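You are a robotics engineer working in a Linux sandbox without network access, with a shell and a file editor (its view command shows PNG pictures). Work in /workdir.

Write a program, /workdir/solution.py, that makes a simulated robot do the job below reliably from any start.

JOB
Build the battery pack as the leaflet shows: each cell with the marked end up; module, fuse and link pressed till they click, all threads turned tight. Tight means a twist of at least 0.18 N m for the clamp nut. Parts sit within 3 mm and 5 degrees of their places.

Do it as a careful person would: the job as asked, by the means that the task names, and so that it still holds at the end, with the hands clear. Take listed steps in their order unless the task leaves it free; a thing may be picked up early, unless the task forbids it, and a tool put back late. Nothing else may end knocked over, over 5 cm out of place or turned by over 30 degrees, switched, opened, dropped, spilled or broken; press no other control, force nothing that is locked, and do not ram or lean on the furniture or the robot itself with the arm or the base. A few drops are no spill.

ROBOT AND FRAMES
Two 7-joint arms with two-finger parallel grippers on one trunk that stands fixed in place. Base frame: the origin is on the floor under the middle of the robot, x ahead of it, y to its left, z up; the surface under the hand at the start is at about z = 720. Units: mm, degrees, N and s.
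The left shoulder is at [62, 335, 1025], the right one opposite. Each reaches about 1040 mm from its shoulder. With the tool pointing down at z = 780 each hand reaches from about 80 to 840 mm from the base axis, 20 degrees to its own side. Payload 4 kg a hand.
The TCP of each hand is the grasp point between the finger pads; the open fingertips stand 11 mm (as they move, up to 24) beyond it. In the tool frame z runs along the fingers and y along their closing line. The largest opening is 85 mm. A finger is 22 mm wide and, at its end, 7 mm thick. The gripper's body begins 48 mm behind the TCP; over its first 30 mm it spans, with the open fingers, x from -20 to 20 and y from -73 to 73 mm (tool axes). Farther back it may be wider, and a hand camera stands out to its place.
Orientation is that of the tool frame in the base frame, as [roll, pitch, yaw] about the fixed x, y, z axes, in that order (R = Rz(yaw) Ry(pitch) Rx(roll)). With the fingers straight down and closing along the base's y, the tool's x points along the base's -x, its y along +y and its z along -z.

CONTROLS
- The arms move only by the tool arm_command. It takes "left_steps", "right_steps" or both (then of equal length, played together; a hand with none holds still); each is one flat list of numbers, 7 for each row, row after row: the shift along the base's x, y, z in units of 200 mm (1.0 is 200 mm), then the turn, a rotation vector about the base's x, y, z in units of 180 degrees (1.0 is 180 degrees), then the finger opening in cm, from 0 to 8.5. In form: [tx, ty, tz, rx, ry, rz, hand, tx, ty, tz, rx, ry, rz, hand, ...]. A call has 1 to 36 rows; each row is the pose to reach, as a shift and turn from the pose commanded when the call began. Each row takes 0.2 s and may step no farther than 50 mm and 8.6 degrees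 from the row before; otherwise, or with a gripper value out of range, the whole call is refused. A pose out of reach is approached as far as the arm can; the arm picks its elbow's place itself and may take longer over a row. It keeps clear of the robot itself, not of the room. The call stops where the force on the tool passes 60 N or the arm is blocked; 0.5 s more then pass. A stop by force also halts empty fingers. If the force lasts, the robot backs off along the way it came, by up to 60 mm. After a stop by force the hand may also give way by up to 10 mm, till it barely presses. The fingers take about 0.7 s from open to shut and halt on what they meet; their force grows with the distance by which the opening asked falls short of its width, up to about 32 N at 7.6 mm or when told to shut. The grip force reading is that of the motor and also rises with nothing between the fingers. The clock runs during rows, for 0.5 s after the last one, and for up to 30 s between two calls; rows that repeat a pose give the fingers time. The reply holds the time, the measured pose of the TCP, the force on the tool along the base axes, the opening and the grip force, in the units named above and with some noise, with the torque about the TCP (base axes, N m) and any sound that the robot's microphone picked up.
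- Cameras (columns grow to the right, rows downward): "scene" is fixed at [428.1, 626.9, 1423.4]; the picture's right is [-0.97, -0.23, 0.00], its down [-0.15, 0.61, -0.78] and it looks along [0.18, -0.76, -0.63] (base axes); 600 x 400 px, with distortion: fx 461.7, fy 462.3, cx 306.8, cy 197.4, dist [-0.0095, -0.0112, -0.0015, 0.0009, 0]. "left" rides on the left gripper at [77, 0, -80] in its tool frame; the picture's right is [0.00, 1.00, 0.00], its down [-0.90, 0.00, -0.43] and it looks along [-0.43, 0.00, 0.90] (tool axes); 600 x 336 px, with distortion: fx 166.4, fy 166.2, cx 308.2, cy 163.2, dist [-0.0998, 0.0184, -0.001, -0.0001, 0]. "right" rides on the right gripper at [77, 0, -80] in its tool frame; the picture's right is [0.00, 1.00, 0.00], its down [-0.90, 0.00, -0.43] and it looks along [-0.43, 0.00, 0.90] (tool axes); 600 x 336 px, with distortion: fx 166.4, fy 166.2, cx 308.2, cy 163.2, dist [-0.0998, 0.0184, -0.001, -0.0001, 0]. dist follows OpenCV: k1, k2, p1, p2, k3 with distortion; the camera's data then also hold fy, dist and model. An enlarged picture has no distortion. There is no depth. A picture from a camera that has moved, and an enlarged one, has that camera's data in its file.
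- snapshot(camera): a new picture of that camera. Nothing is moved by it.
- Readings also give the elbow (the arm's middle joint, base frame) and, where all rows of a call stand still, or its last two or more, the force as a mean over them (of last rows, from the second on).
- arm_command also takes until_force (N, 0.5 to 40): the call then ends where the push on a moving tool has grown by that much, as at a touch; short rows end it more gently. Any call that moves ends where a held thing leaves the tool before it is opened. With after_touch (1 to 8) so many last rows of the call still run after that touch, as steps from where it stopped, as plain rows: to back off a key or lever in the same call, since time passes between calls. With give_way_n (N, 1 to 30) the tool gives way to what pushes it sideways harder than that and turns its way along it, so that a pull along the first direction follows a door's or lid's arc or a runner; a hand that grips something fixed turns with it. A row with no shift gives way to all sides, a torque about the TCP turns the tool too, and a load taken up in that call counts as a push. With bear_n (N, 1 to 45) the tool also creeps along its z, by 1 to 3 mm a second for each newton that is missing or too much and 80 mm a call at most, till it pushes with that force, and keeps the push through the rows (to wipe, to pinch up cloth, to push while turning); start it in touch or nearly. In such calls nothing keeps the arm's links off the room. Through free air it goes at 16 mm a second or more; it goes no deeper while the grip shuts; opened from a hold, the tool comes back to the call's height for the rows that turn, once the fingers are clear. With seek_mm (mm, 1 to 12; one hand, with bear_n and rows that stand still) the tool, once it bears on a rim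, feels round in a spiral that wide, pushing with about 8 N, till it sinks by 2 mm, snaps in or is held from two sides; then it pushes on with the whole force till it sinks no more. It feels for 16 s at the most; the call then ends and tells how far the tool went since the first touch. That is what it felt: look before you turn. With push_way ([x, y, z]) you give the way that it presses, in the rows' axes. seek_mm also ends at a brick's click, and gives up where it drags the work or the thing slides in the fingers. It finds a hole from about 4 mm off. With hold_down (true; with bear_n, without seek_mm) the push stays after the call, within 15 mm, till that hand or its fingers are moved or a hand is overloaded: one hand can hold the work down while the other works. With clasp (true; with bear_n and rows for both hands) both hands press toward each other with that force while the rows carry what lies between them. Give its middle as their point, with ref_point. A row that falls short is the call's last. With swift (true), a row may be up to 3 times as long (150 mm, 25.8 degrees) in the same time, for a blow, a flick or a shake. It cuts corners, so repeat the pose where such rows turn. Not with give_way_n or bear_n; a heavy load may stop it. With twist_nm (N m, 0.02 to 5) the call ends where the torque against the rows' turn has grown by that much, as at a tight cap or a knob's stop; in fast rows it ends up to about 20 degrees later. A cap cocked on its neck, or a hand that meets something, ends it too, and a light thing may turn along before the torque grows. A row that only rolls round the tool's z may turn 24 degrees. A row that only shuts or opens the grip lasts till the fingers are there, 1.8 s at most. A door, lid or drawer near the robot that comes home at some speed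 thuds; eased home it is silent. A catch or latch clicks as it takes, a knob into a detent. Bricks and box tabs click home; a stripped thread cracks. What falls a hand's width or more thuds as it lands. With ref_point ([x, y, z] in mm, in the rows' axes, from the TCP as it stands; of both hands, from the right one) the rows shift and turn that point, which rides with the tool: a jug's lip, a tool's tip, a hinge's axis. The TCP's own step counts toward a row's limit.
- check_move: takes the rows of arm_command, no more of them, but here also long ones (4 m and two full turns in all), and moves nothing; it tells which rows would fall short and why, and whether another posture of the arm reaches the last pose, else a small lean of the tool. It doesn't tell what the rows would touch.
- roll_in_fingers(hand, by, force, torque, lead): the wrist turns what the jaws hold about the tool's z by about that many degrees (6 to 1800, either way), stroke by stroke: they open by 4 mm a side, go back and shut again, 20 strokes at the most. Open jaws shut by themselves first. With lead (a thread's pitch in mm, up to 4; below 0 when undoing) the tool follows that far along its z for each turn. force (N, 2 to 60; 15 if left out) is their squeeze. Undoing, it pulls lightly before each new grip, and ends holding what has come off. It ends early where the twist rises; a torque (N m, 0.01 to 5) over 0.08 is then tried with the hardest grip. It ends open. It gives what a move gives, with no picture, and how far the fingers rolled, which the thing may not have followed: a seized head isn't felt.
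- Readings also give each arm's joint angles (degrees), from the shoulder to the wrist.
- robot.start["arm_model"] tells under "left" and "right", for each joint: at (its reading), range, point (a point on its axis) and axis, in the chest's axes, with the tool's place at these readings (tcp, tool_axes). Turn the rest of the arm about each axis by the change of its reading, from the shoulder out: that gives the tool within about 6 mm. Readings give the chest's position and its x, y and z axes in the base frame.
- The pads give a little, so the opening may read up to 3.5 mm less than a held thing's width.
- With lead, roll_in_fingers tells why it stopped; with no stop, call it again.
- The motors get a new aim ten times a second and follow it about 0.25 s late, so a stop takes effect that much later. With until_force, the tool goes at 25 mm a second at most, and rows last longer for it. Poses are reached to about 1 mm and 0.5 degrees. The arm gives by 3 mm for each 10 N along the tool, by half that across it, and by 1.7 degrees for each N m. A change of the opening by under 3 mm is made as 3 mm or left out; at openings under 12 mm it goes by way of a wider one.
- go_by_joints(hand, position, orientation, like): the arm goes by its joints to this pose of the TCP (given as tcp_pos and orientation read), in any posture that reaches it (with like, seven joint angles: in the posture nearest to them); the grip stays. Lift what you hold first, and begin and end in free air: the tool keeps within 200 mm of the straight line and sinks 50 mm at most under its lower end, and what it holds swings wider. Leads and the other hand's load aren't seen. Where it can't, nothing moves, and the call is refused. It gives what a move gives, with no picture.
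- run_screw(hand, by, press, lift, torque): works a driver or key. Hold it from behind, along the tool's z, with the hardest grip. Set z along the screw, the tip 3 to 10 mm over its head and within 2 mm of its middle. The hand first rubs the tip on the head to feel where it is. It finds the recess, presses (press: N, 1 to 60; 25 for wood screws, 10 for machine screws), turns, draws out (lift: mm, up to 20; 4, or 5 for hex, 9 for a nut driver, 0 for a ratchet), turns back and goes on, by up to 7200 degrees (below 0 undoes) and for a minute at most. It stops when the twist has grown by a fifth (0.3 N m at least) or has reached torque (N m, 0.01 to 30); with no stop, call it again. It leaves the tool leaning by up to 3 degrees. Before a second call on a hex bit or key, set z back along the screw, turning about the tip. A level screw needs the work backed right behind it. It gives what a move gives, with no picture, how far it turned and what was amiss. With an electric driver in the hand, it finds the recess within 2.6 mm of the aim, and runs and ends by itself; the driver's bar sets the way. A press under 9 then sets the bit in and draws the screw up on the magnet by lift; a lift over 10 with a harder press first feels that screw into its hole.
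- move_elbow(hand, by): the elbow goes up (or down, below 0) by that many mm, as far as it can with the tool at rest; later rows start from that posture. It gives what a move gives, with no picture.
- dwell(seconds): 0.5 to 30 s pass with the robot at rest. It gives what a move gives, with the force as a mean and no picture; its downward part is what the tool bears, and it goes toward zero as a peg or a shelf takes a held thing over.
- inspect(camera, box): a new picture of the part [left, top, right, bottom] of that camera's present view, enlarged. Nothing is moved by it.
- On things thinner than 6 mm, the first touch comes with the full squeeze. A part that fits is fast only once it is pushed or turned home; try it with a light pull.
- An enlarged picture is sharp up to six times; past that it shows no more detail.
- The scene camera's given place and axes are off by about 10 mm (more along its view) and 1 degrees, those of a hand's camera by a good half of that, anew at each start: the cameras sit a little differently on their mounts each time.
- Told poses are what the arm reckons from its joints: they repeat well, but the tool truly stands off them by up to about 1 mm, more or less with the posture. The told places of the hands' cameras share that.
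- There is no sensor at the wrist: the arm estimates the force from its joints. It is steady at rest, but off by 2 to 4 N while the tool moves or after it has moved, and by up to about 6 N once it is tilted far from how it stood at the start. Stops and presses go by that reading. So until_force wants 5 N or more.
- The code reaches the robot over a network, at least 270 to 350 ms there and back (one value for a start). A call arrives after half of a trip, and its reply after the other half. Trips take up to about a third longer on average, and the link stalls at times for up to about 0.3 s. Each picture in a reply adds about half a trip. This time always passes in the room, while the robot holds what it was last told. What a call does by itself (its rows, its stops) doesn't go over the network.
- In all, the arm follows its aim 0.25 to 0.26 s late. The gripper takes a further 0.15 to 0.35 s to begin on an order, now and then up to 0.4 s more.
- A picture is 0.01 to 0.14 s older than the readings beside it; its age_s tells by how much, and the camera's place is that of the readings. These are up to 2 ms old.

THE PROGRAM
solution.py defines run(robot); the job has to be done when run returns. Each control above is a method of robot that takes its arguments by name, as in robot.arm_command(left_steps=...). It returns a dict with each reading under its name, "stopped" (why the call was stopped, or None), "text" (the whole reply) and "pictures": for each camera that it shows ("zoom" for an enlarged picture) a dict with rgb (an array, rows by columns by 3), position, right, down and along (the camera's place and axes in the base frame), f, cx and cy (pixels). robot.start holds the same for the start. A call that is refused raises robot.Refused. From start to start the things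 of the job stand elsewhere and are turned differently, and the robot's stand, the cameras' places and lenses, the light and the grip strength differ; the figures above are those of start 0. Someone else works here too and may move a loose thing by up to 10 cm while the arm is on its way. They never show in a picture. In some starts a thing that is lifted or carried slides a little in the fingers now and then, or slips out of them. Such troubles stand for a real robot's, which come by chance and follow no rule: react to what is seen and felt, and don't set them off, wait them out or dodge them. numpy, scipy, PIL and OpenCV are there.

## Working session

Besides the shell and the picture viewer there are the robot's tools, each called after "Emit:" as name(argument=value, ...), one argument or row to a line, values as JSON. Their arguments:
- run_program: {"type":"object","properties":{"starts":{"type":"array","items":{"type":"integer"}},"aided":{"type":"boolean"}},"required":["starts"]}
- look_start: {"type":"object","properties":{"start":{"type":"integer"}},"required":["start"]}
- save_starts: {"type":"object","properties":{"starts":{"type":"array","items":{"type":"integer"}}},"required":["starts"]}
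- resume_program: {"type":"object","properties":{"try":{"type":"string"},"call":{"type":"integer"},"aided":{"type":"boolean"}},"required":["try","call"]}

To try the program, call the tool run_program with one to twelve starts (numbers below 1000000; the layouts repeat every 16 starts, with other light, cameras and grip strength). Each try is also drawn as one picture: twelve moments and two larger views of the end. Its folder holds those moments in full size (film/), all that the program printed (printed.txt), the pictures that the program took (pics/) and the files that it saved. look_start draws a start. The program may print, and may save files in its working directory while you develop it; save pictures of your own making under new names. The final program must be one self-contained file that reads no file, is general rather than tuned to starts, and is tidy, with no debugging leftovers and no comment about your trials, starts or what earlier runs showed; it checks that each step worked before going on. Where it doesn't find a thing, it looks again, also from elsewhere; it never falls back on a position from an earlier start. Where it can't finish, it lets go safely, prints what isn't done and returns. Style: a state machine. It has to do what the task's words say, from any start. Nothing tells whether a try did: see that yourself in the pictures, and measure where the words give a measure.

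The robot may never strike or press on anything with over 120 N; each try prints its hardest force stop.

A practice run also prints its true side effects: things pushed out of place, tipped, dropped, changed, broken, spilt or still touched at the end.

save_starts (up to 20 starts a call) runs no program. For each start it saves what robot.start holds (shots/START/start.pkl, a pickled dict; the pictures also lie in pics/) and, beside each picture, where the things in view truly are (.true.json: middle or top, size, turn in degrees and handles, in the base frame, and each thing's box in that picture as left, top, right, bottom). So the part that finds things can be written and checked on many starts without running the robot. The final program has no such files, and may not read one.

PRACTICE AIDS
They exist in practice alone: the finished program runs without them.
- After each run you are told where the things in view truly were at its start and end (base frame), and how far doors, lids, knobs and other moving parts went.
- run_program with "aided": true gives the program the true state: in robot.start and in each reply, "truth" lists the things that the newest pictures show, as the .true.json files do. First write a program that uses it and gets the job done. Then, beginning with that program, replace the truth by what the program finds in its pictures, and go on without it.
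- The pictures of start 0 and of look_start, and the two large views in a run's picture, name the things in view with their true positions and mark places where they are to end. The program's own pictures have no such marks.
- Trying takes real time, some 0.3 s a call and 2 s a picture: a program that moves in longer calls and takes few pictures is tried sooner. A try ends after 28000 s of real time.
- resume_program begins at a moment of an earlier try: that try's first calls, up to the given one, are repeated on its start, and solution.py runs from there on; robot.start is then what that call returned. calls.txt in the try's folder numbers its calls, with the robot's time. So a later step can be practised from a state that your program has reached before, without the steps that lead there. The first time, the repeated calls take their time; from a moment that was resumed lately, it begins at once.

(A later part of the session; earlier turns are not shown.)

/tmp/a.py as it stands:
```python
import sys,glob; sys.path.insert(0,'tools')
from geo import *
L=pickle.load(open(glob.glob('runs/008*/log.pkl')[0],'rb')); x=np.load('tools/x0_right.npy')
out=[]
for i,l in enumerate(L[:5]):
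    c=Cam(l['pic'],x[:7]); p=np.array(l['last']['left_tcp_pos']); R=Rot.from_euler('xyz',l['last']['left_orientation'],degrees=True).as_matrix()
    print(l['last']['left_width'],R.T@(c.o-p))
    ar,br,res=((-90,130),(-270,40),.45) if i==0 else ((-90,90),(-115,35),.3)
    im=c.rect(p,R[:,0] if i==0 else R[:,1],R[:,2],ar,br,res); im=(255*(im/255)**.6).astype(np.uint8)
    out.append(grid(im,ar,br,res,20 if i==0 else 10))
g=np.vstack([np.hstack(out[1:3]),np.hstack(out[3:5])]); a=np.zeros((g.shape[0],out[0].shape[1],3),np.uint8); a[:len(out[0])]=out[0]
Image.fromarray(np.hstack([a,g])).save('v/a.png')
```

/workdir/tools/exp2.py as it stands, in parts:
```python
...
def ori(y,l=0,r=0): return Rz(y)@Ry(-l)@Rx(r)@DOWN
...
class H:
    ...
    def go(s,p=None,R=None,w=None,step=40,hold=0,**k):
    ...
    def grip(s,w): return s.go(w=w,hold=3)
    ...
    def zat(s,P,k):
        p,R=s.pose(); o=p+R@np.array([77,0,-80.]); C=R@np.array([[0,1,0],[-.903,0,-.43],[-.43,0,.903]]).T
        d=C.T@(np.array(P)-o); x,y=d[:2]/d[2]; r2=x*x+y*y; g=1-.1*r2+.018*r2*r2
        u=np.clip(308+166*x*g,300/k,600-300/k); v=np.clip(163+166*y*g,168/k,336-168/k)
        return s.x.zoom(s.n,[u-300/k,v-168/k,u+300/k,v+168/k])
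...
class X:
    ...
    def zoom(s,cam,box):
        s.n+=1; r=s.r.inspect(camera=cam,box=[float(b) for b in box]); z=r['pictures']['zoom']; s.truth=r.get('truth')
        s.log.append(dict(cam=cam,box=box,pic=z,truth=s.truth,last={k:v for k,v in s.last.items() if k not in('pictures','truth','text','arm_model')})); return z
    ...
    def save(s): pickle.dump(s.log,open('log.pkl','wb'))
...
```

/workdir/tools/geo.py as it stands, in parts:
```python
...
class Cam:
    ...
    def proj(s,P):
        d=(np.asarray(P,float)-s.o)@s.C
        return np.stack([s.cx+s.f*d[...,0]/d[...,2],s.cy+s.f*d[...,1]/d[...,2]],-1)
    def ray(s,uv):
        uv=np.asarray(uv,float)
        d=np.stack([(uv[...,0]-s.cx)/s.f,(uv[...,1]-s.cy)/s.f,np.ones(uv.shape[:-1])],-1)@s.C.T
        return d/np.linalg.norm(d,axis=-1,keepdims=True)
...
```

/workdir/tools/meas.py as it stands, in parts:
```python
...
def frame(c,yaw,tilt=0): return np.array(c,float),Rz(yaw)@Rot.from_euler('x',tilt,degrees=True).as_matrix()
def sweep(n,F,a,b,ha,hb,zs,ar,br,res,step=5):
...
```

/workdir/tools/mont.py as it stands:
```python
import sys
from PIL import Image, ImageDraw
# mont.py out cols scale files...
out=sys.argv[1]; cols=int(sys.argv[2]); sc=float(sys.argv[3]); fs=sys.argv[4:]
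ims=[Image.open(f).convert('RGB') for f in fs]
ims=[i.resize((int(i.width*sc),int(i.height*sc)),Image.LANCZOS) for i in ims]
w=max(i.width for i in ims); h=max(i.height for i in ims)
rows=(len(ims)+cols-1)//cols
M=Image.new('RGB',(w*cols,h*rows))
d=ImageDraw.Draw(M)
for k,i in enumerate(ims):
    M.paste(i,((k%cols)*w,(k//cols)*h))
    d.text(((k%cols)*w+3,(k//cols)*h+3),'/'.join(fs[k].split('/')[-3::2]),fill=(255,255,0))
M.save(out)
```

View /workdir/v/a.png

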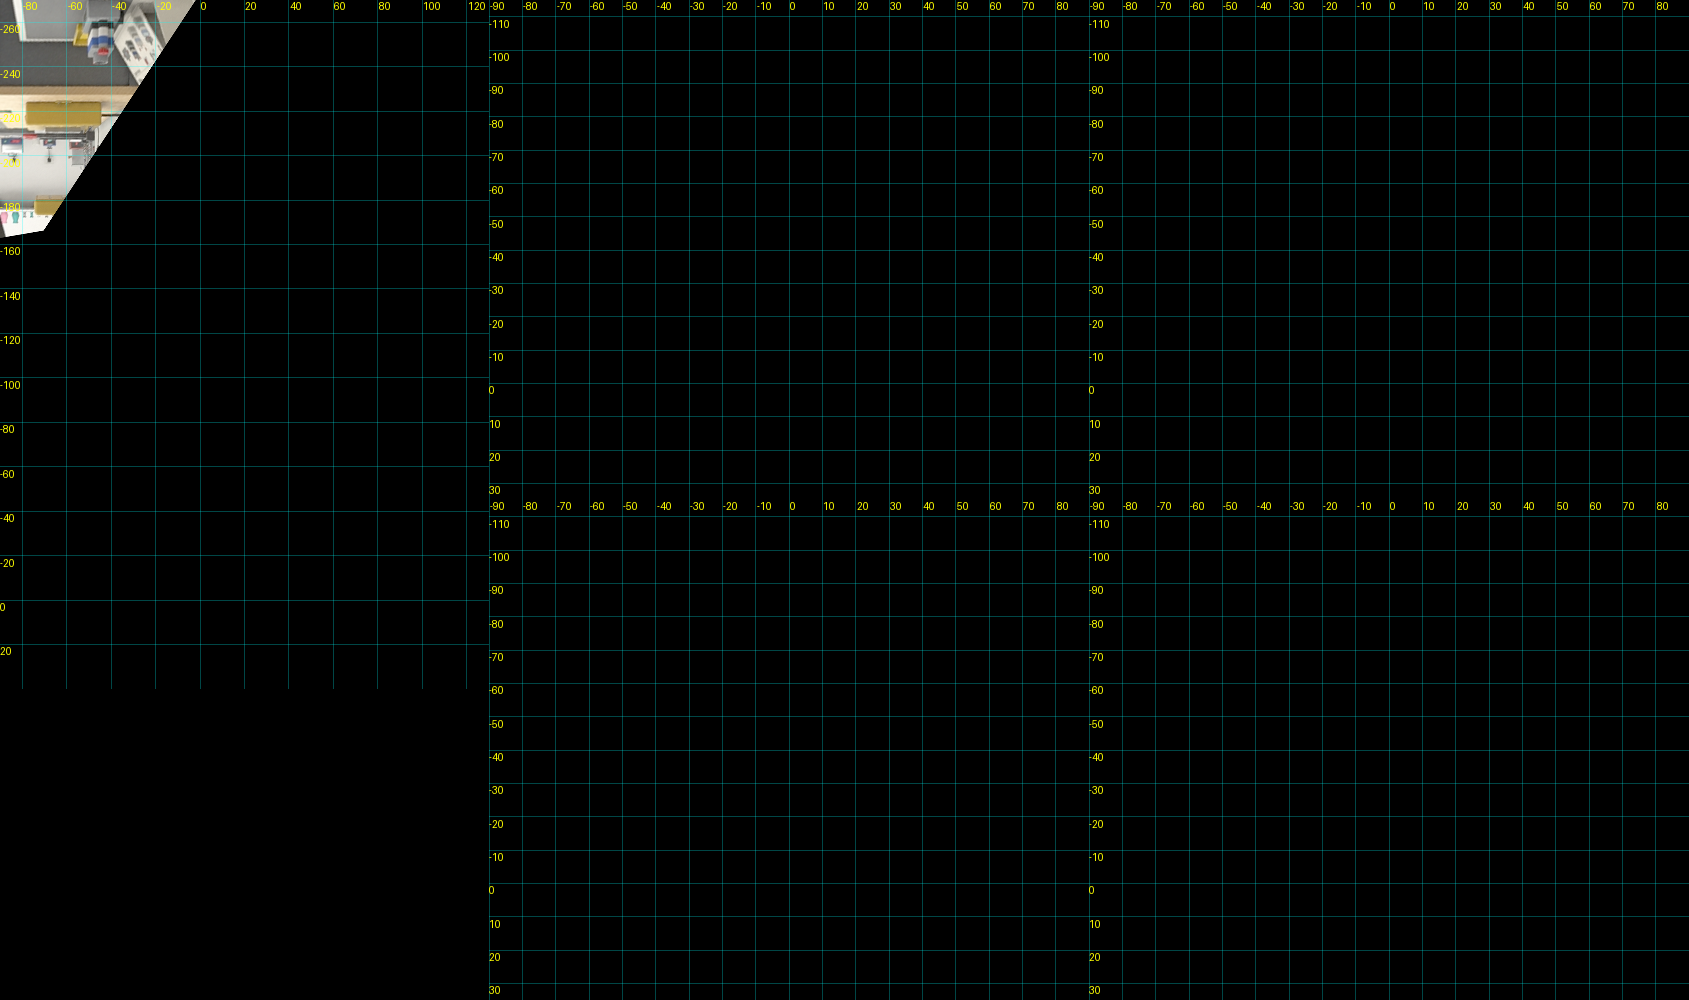

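View /workdir/v/b.png

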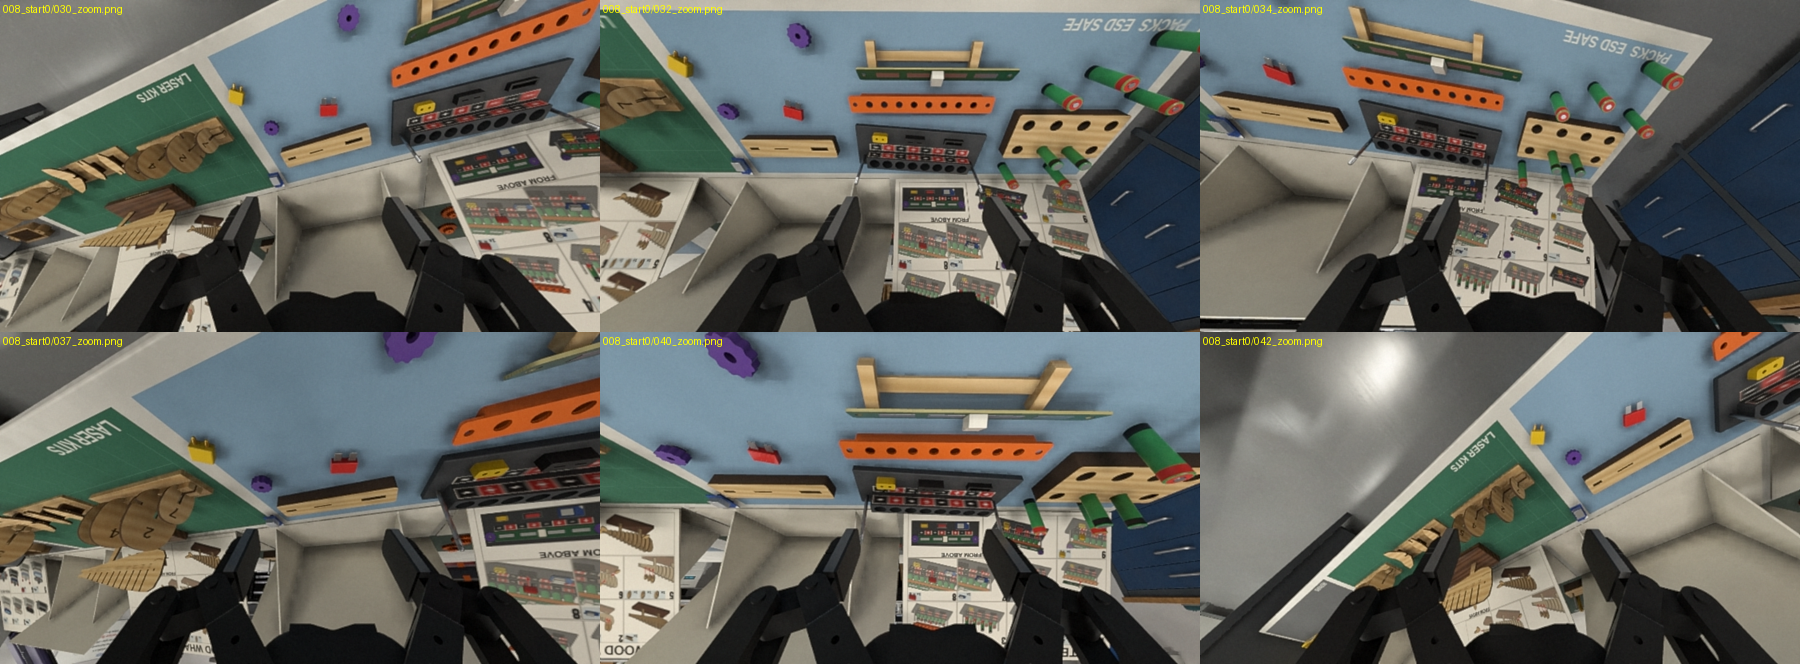

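```bash
cd /workdir; cat > /tmp/e.py <<'E'
def run(robot):
    x=X(robot); L,R=x.L,x.R
    H.show=lambda s,t:None
    P=np.array([480,230,960.])
    L.go(P,ori(0),w=20)
    R.go([480,-300,1000],ori(-70))
    R.go([480,-60,1000],ori(-90,-75)); R.go([480,-60,1000],ori(-90,-105)); R.zat(P+[-10,0,90],1.6)
    L.go(P,ori(90))
    R.go([480,-30,940])
    for w in (0,20,40,85):
        L.grip(w); R.zat(P+[0,0,50],2.6)
    x.save()
E
cat tools/exp2.py /tmp/e.py > solution.py
cat > /tmp/b.py <<'E'
import sys,glob; sys.path.insert(0,'tools')
from geo import *
np.set_printoptions(precision=0,suppress=True)
L=pickle.load(open(glob.glob('runs/008*/log.pkl')[0],'rb'))[5:]; x=np.load('tools/x0_right.npy')
cs=[Cam(l['pic'],x[:7]) for l in L]
def tri(n,*o):
    A=np.zeros((3,3)); b=np.zeros(3)
    for i,u,v in o:
        d=cs[i].ray([u-600*(i%3),v-332*(i//3)]); M=np.eye(3)-np.outer(d,d); A+=M; b+=M@cs[i].o
    P=np.linalg.solve(A,b); print(n,P,[np.round(cs[i].proj(P)-[u-600*(i%3),v-332*(i//3)]) for i,u,v in o])
def flat(n,i,u,v):
    d=cs[i].ray([u-600*(i%3),v-332*(i//3)]); print(n,cs[i].o+d*(720-cs[i].o[2])/d[2])
flat('mat right front',0,210,56); flat('mat right back',0,287,185); flat('mat left front',2,1687,53); flat('table corner',2,1711,39)
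flat('leaflet foot right',1,896,181); flat('leaflet foot left',2,1592,188); flat('whale base',0,228,119);flat('whale base',0,235,137)
tri('panel7/8 top',(1,967,268),(2,1452,262))
tri('leaflet right edge panel',(1,898,220),(4,900,556))
tri('divider top left',(1,700,272),(4,700,622))
tri('7 disc',(0,216,136),(3,178,502),(5,1507,493))
E
python3 /tmp/b.py
```

```text
mat right front [ 521. -454.  720.]
mat right back [ 804. -462.  720.]
mat left front [521. 258. 720.]
table corner [501. 275. 720.]
leaflet foot right [ 825. -149.  720.]
leaflet foot left [832. 284. 720.]
whale base [ 612. -490.  720.]
whale base [ 648. -500.  720.]
panel7/8 top [813. -30. 914.] [array([1., 3.]), array([ 0., -3.])]
leaflet right edge panel [ 856. -148.  804.] [array([-3.,  0.]), array([ 4., -0.])]
divider top left [ 834. -458.  910.] [array([-7., -0.]), array([ 8., -1.])]
7 disc [ 632. -543.  735.] [array([-8.,  5.]), array([ 0., -5.]), array([ 6., -3.])]
```

Emit:
run_program(
  starts=[0],
  aided=true,
)

```text
start 0: the program crashed; ended at 8 s after 4 calls; force stops 0; side effects: none; picture: runs/009_start0/film.png
truly, at the start (base frame, mm): pack cradle middle [727.0, -100.0, 765.0], turned -95.0 degrees; pack cell middle [618.0, 236.0, 752.0], turned 120.0 degrees; pack cell middle [771.0, 178.0, 752.0], turned -130.0 degrees; pack cell middle [546.0, 215.0, 752.0], turned -146.0 degrees; pack cell middle [715.0, 173.0, 758.0], turned -90.0 degrees; pack cell middle [613.0, 99.0, 752.0], turned 98.0 degrees; pack cell middle [715.0, 127.0, 758.0], turned -90.0 degrees; pack cell middle [588.0, 152.0, 752.0], turned -79.0 degrees; pack cell middle [772.0, 80.0, 752.0], turned 18.0 degrees; cell clamp middle [635.0, -100.0, 726.0], turned -90.0 degrees; contact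 strip middle [593.0, -80.0, 733.0], turned 90.0 degrees; clamp nut middle [545.0, -262.0, 727.0], turned -126.0 degrees; clamp nut middle [649.0, -423.0, 727.0], turned -107.0 degrees; guard module middle [774.0, -475.0, 729.0], turned 175.0 degrees; pack fuse middle [648.0, -316.0, 724.0], turned 73.0 degrees; arming link middle [578.0, -448.0, 726.0], turned 50.0 degrees
truly, at the end (base frame, mm): pack cradle middle [727.0, -100.0, 765.0], turned -95.0 degrees; pack cell middle [618.0, 236.0, 752.0], turned 120.0 degrees; pack cell middle [771.0, 178.0, 752.0], turned -130.0 degrees; pack cell middle [546.0, 215.0, 752.0], turned -146.0 degrees; pack cell middle [715.0, 173.0, 758.0], turned -90.0 degrees; pack cell middle [613.0, 99.0, 752.0], turned 98.0 degrees; pack cell middle [715.0, 127.0, 758.0], turned -90.0 degrees; pack cell middle [588.0, 152.0, 752.0], turned -79.0 degrees; pack cell middle [772.0, 80.0, 752.0], turned 18.0 degrees; cell clamp middle [635.0, -100.0, 726.0], turned -90.0 degrees; contact strip middle [593.0, -80.0, 733.0], turned 90.0 degrees; clamp nut middle [545.0, -262.0, 727.0], turned -126.0 degrees; clamp nut middle [649.0, -423.0, 727.0], turned -107.0 degrees; guard module middle [774.0, -475.0, 729.0], turned 175.0 degrees; pack fuse middle [648.0, -316.0, 724.0], turned 73.0 degrees; arming link middle [578.0, -448.0, 726.0], turned 50.0 degrees
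Traceback (most recent call last):
  File "solution.py", line 76, in run
    R.go([480,-60,1000],ori(-90,-75)); R.go([480,-60,1000],ori(-90,-105)); R.zat(P+[-10,0,90],1.6)
                                       ~~~~^^^^^^^^^^^^^^^^^^^^^^^^^^^^^^
  File "solution.py", line 36, in go
    s.x.call('arm_command',**{s.n+'_steps':s.flat(part)},**k); s.p,s.R=part[-1]
    ~~~~~~~~^^^^^^^^^^^^^^^^^^^^^^^^^^^^^^^^^^^^^^^^^^^^^^^^^
  File "solution.py", line 56, in call
    def call(s,f,**k): s.n+=1; s.last=getattr(s.r,f)(**k); return s.last
                                      ~~~~~~~~~~~~~~^^^^^
Refused: row 1 steps farther than a row can; nothing moved
```

```bash
cd /workdir; sed -i 's/runs\/008/runs\/009/' /tmp/a.py; python3 /tmp/a.py
```

```text
Traceback (most recent call last):
  File "/tmp/a.py", line 3, in <module>
    L=pickle.load(open(glob.glob('runs/009*/log.pkl')[0],'rb')); x=np.load('tools/x0_right.npy')
                       ~~~~~~~~~~~~~~~~~~~~~~~~~~~~~~^^^
IndexError: list index out of range
```

View /workdir/v/a.png

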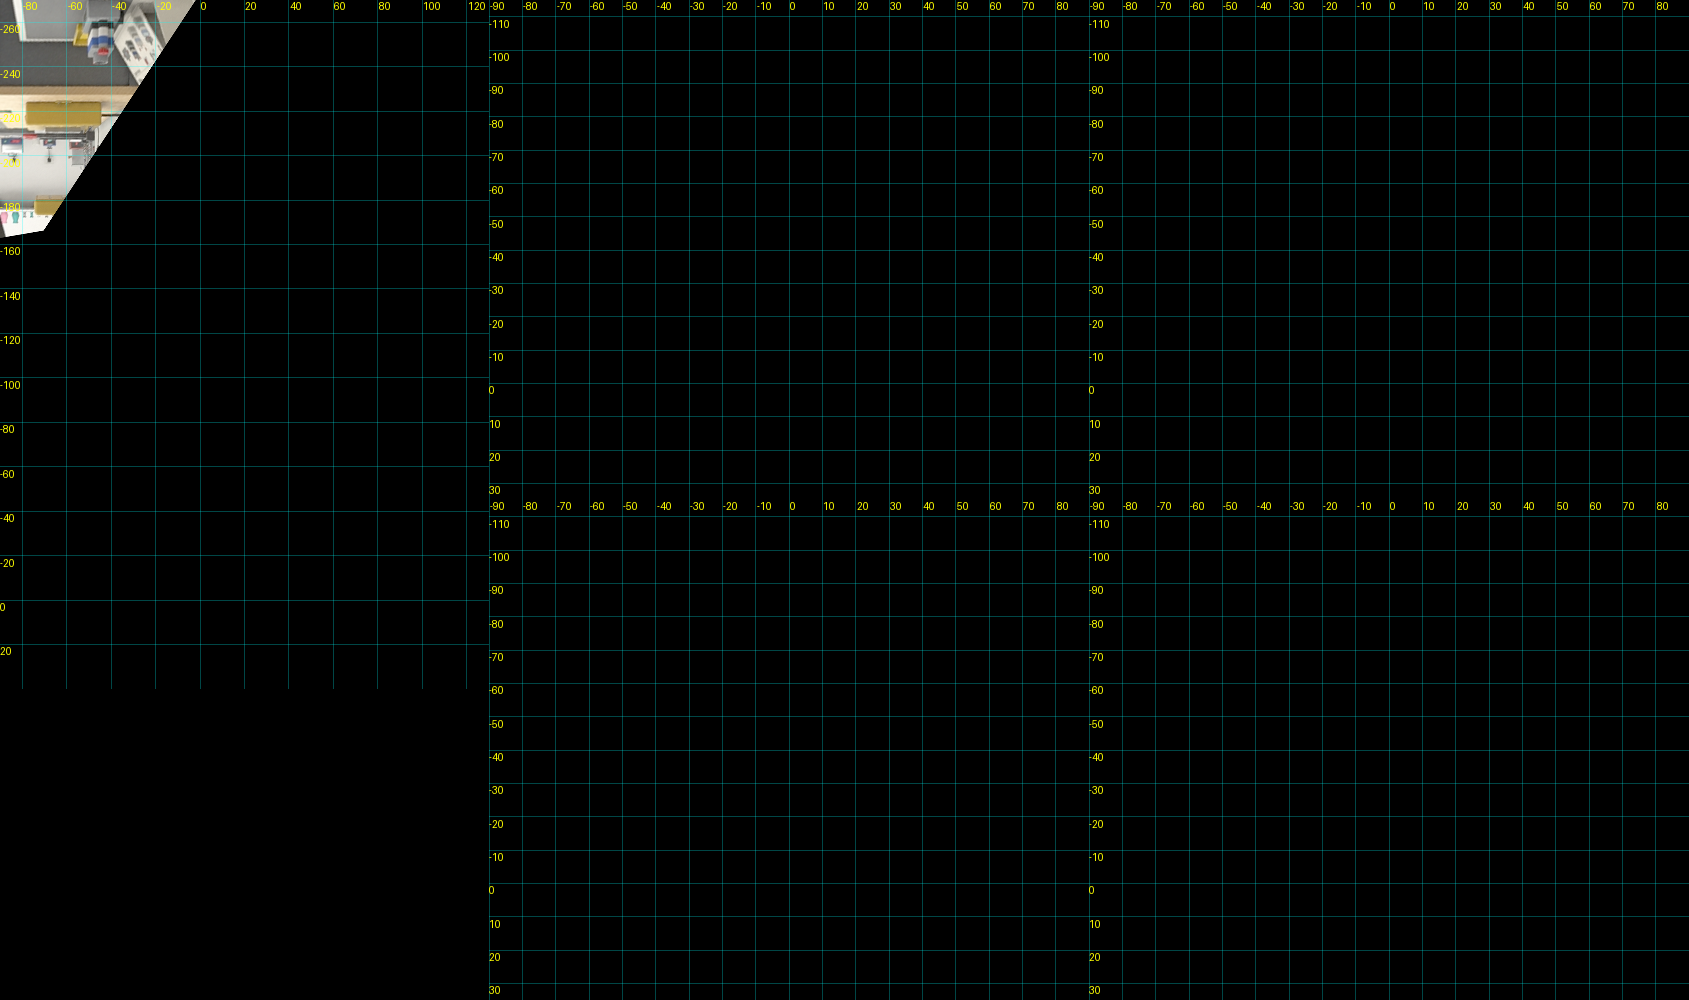

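```bash
cd /workdir; cat > /tmp/e.py <<'E'
def run(robot):
    x=X(robot); L,R=x.L,x.R
    H.show=lambda s,t:None
    P=np.array([480,230,960.])
    L.go(P,ori(0),w=20)
    R.go([480,-300,1000],ori(-70))
    R.go([480,-60,1000],ori(-90,-88)); R.zat(P+[-10,0,90],1.6)
    L.go(P,ori(90))
    R.go([480,-30,950])
    for w in (0,20,40,85):
        L.grip(w); R.zat(P+[0,0,50],2.6)
    L.go([450,400,1080],ori(20))
    R.go([600,-330,1000],ori(-70,-30))
    for p,y,l in (([740,-330,950],-100,-60),([700,-330,930],-130,-70),([700,-330,880],-180,-60),([640,-400,880],-230,-50),([600,-400,880],-270,-30)):
        R.go(p,ori(y,l)); x.zoom('right',[40,0,560,290])
    x.save()
E
cat tools/exp2.py /tmp/e.py > solution.py
```

```text
(no output)
```

Emit:
run_program(
  starts=[0],
  aided=true,
)

```text
start 0: the program ran to its end; ended at 45 s after 26 calls; force stops 0; side effects: none; picture: runs/010_start0/film.png
truly, at the start (base frame, mm): pack cradle middle [727.0, -100.0, 765.0], turned -95.0 degrees; pack cell middle [618.0, 236.0, 752.0], turned 120.0 degrees; pack cell middle [771.0, 178.0, 752.0], turned -130.0 degrees; pack cell middle [546.0, 215.0, 752.0], turned -146.0 degrees; pack cell middle [715.0, 173.0, 758.0], turned -90.0 degrees; pack cell middle [613.0, 99.0, 752.0], turned 98.0 degrees; pack cell middle [715.0, 127.0, 758.0], turned -90.0 degrees; pack cell middle [588.0, 152.0, 752.0], turned -79.0 degrees; pack cell middle [772.0, 80.0, 752.0], turned 18.0 degrees; cell clamp middle [635.0, -100.0, 726.0], turned -90.0 degrees; contact strip middle [593.0, -80.0, 733.0], turned 90.0 degrees; clamp nut middle [545.0, -262.0, 727.0], turned -126.0 degrees; clamp nut middle [649.0, -423.0, 727.0], turned -107.0 degrees; guard module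 middle [774.0, -475.0, 729.0], turned 175.0 degrees; pack fuse middle [648.0, -316.0, 724.0], turned 73.0 degrees; arming link middle [578.0, -448.0, 726.0], turned 50.0 degrees
truly, at the end (base frame, mm): pack cradle middle [727.0, -100.0, 765.0], turned -95.0 degrees; pack cell middle [618.0, 236.0, 752.0], turned 120.0 degrees; pack cell middle [771.0, 178.0, 752.0], turned -130.0 degrees; pack cell middle [546.0, 215.0, 752.0], turned -146.0 degrees; pack cell middle [715.0, 173.0, 758.0], turned -90.0 degrees; pack cell middle [613.0, 99.0, 752.0], turned 98.0 degrees; pack cell middle [715.0, 127.0, 758.0], turned -90.0 degrees; pack cell middle [588.0, 152.0, 752.0], turned -79.0 degrees; pack cell middle [772.0, 80.0, 752.0], turned 18.0 degrees; cell clamp middle [635.0, -100.0, 726.0], turned -90.0 degrees; contact strip middle [593.0, -80.0, 733.0], turned 90.0 degrees; clamp nut middle [545.0, -262.0, 727.0], turned -126.0 degrees; clamp nut middle [649.0, -423.0, 727.0], turned -107.0 degrees; guard module middle [774.0, -475.0, 729.0], turned 175.0 degrees; pack fuse middle [648.0, -316.0, 724.0], turned 73.0 degrees; arming link middle [578.0, -448.0, 726.0], turned 50.0 degrees
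```

```bash
cd /workdir; sed -i 's/runs\/009/runs\/010/' /tmp/a.py; python3 /tmp/a.py;  z=(runs/010*/pics/*zoom.png); python3 tools/mont.py v/b.png 3 1 ${z[@]:5}
```

```text
20.0 [   7.00266816 -374.17109996 -123.829591  ]
0.0 [344.49239515   6.60801721 -73.06433517]
20.0 [344.49176134   6.60842496 -73.06462495]
40.0 [344.49186002   6.60842535 -73.06446219]
85.2 [344.49204093   6.6084534  -73.06411343]
```

View /workdir/v/a.png

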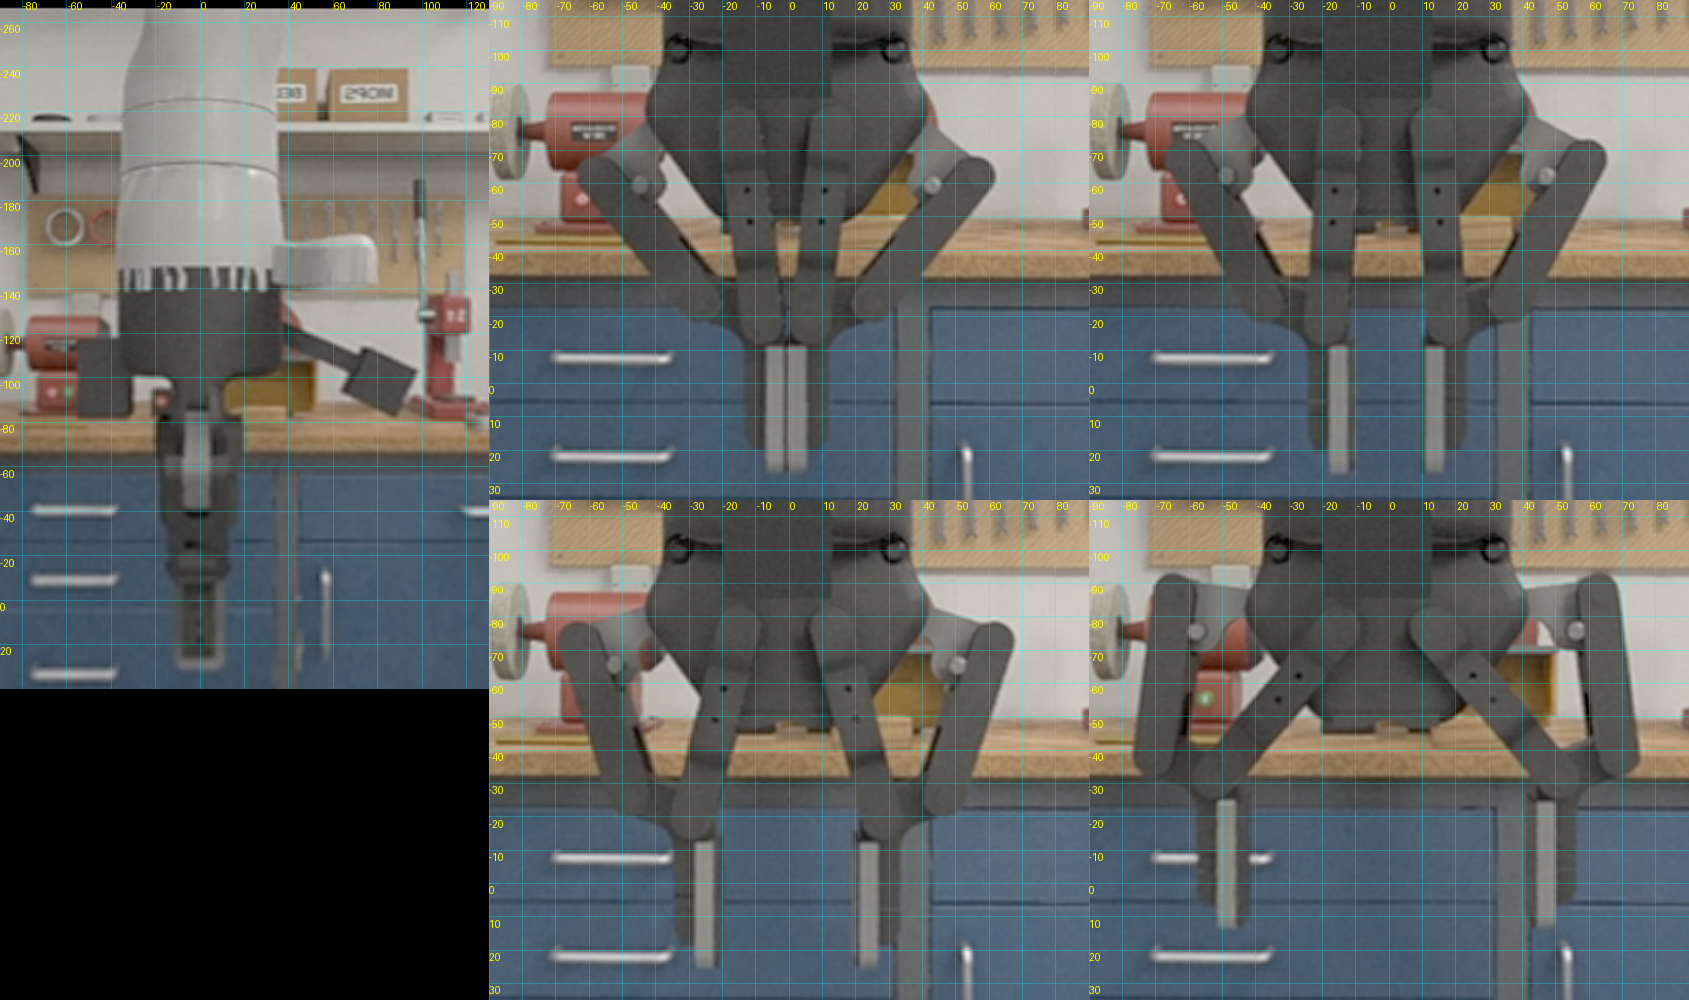

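View /workdir/v/b.png

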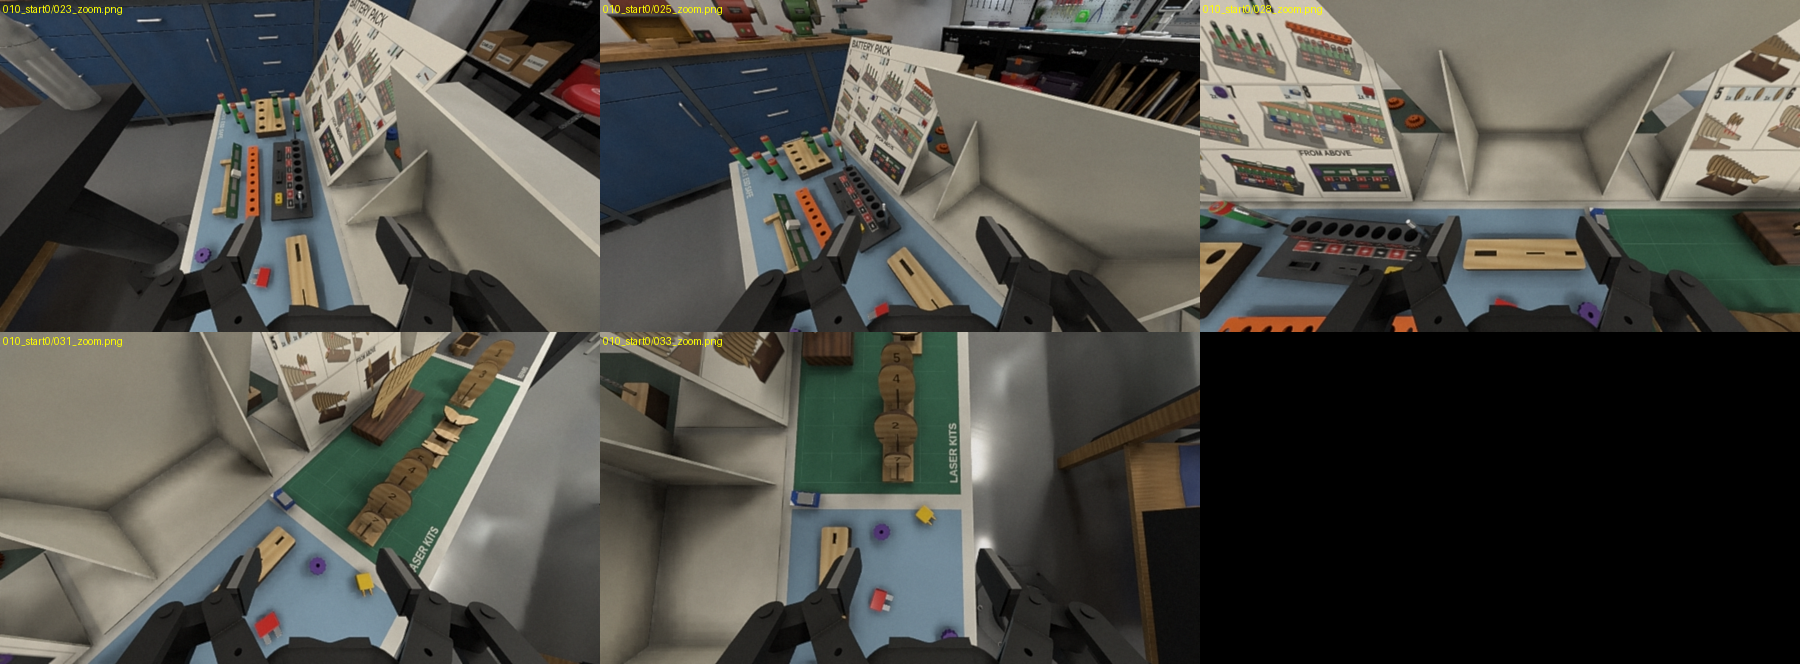

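```bash
cd /workdir
cat > /tmp/b.py <<'E'
import sys,glob; sys.path.insert(0,'tools')
from geo import *
np.set_printoptions(precision=0,suppress=True)
L=pickle.load(open(glob.glob('runs/010*/log.pkl')[0],'rb'))[5:]; x=np.load('tools/x0_right.npy')
cs=[Cam(l['pic'],x[:7]) for l in L]
def tri(n,*o):
    A=np.zeros((3,3)); b=np.zeros(3)
    for i,u,v in o:
        d=cs[i].ray([u-600*(i%3),v-332*(i//3)]); M=np.eye(3)-np.outer(d,d); A+=M; b+=M@cs[i].o
    P=np.linalg.solve(A,b); print(n,P,[np.round(cs[i].proj(P)-[u-600*(i%3),v-332*(i//3)]) for i,u,v in o])
def flat(n,i,u,v):
    d=cs[i].ray([u-600*(i%3),v-332*(i//3)]); print(n,cs[i].o+d*(720-cs[i].o[2])/d[2])
tri('gusset1 top',(0,427,151),(1,976,121),(2,1441,51))
tri('gusset1 foot',(0,349,223),(1,934,217),(2,1470,194))
tri('gusset2 foot',(2,1604,193),(3,271,474),(4,776,485))
tri('gusset2 top',(2,1672,53),(3,212,338))
tri('screen top left',(0,392,67),(1,927,65))
tri('leaflet top right',(0,467,49),(1,962,56))
tri('leaflet foot right',(0,329,187),(1,902,196),(2,1413,199))
tri('whale leaflet foot',(2,1661,199),(3,310,449),(4,788,426))
tri('disc2',(3,384,501),(4,895,425)); tri('disc4',(3,409,475),(4,896,379)); tri('disc7',(3,373,523),(4,897,460))
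flat('mat rb',4,793,508);flat('mat rf',4,962,509); flat('base',4,883,482);flat('base',4,913,482); flat('green',4,960,493); flat('holder',2,1464,268); flat('holder',2,1584,268)
tri('holder corner',(0,285,237),(1,887,264),(2,1464,268)); tri('holder corner',(0,307,235),(1,912,247),(2,1468,240));tri('holder corner2',(2,1584,268),(3,295,538),(4,851,528))
L=pickle.load(open(glob.glob('runs/006*/log.pkl')[0],'rb'))[:10]
cs=[Cam(l['pic'],x[:7]) for l in L]
from meas import sweep,frame
o=[sweep('contact strip',frame([560,-100,720],90),-65,15,10,10,np.arange(8,24,.3),(-100,10),(-30,50),.15),sweep('contact strip',frame([560,-100,720],90),0,10,20,7,np.arange(3,16,.3),(-100,10),(-30,50),.15)]
Image.fromarray(np.hstack(o)).save('v/a.png')
E
python3 /tmp/b.py
```

```text
gusset1 top [ 885. -249.  926.] [array([-0.,  0.]), array([0., 1.]), array([-1., -1.])]
gusset1 foot [ 836. -246.  716.] [array([-0.,  1.]), array([0., 2.]), array([-2., -2.])]
gusset2 foot [ 824. -498.  731.] [array([-1.,  1.]), array([1., 1.]), array([-4., -1.])]
gusset2 top [ 901. -518.  911.] [array([-2.,  8.]), array([-6., -9.])]
screen top left [ 851. -176.  986.] [array([-0., -1.]), array([0., 1.])]
leaflet top right [ 977. -136.  981.] [array([0., 1.]), array([-0., -1.])]
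leaflet foot right [ 816. -153.  725.] [array([0., 0.]), array([-1., -0.]), array([ 1., -0.])]
whale leaflet foot [ 813. -601.  726.] [array([-0.,  1.]), array([0., 1.]), array([-3., -2.])]
disc2 [ 629. -610.  707.] [array([-0., -1.]), array([1., 1.])]
disc4 [ 624. -647.  759.] [array([ 0., -2.]), array([1., 3.])]
disc7 [ 623. -528.  750.] [array([-0., -1.]), array([1., 1.])]
mat rb [ 796. -460.  720.]
mat rf [ 518. -460.  720.]
base [ 649. -504.  720.]
base [ 599. -505.  720.]
green [ 521. -486.  720.]
holder [ 703. -258.  720.]
holder [ 703. -435.  720.]
holder corner [ 700. -261.  734.] [array([0., 2.]), array([-1., -2.]), array([-1.,  1.])]
holder corner [ 743. -266.  740.] [array([1., 2.]), array([-5., -0.]), array([ 2., -4.])]
holder corner2 [ 701. -430.  731.] [array([0., 0.]), array([1., 3.]), array([-3., -1.])]
contact strip -65 15 [ 0.66 10.4 ]
contact strip 0 10 [0.52 5.4 ]
```

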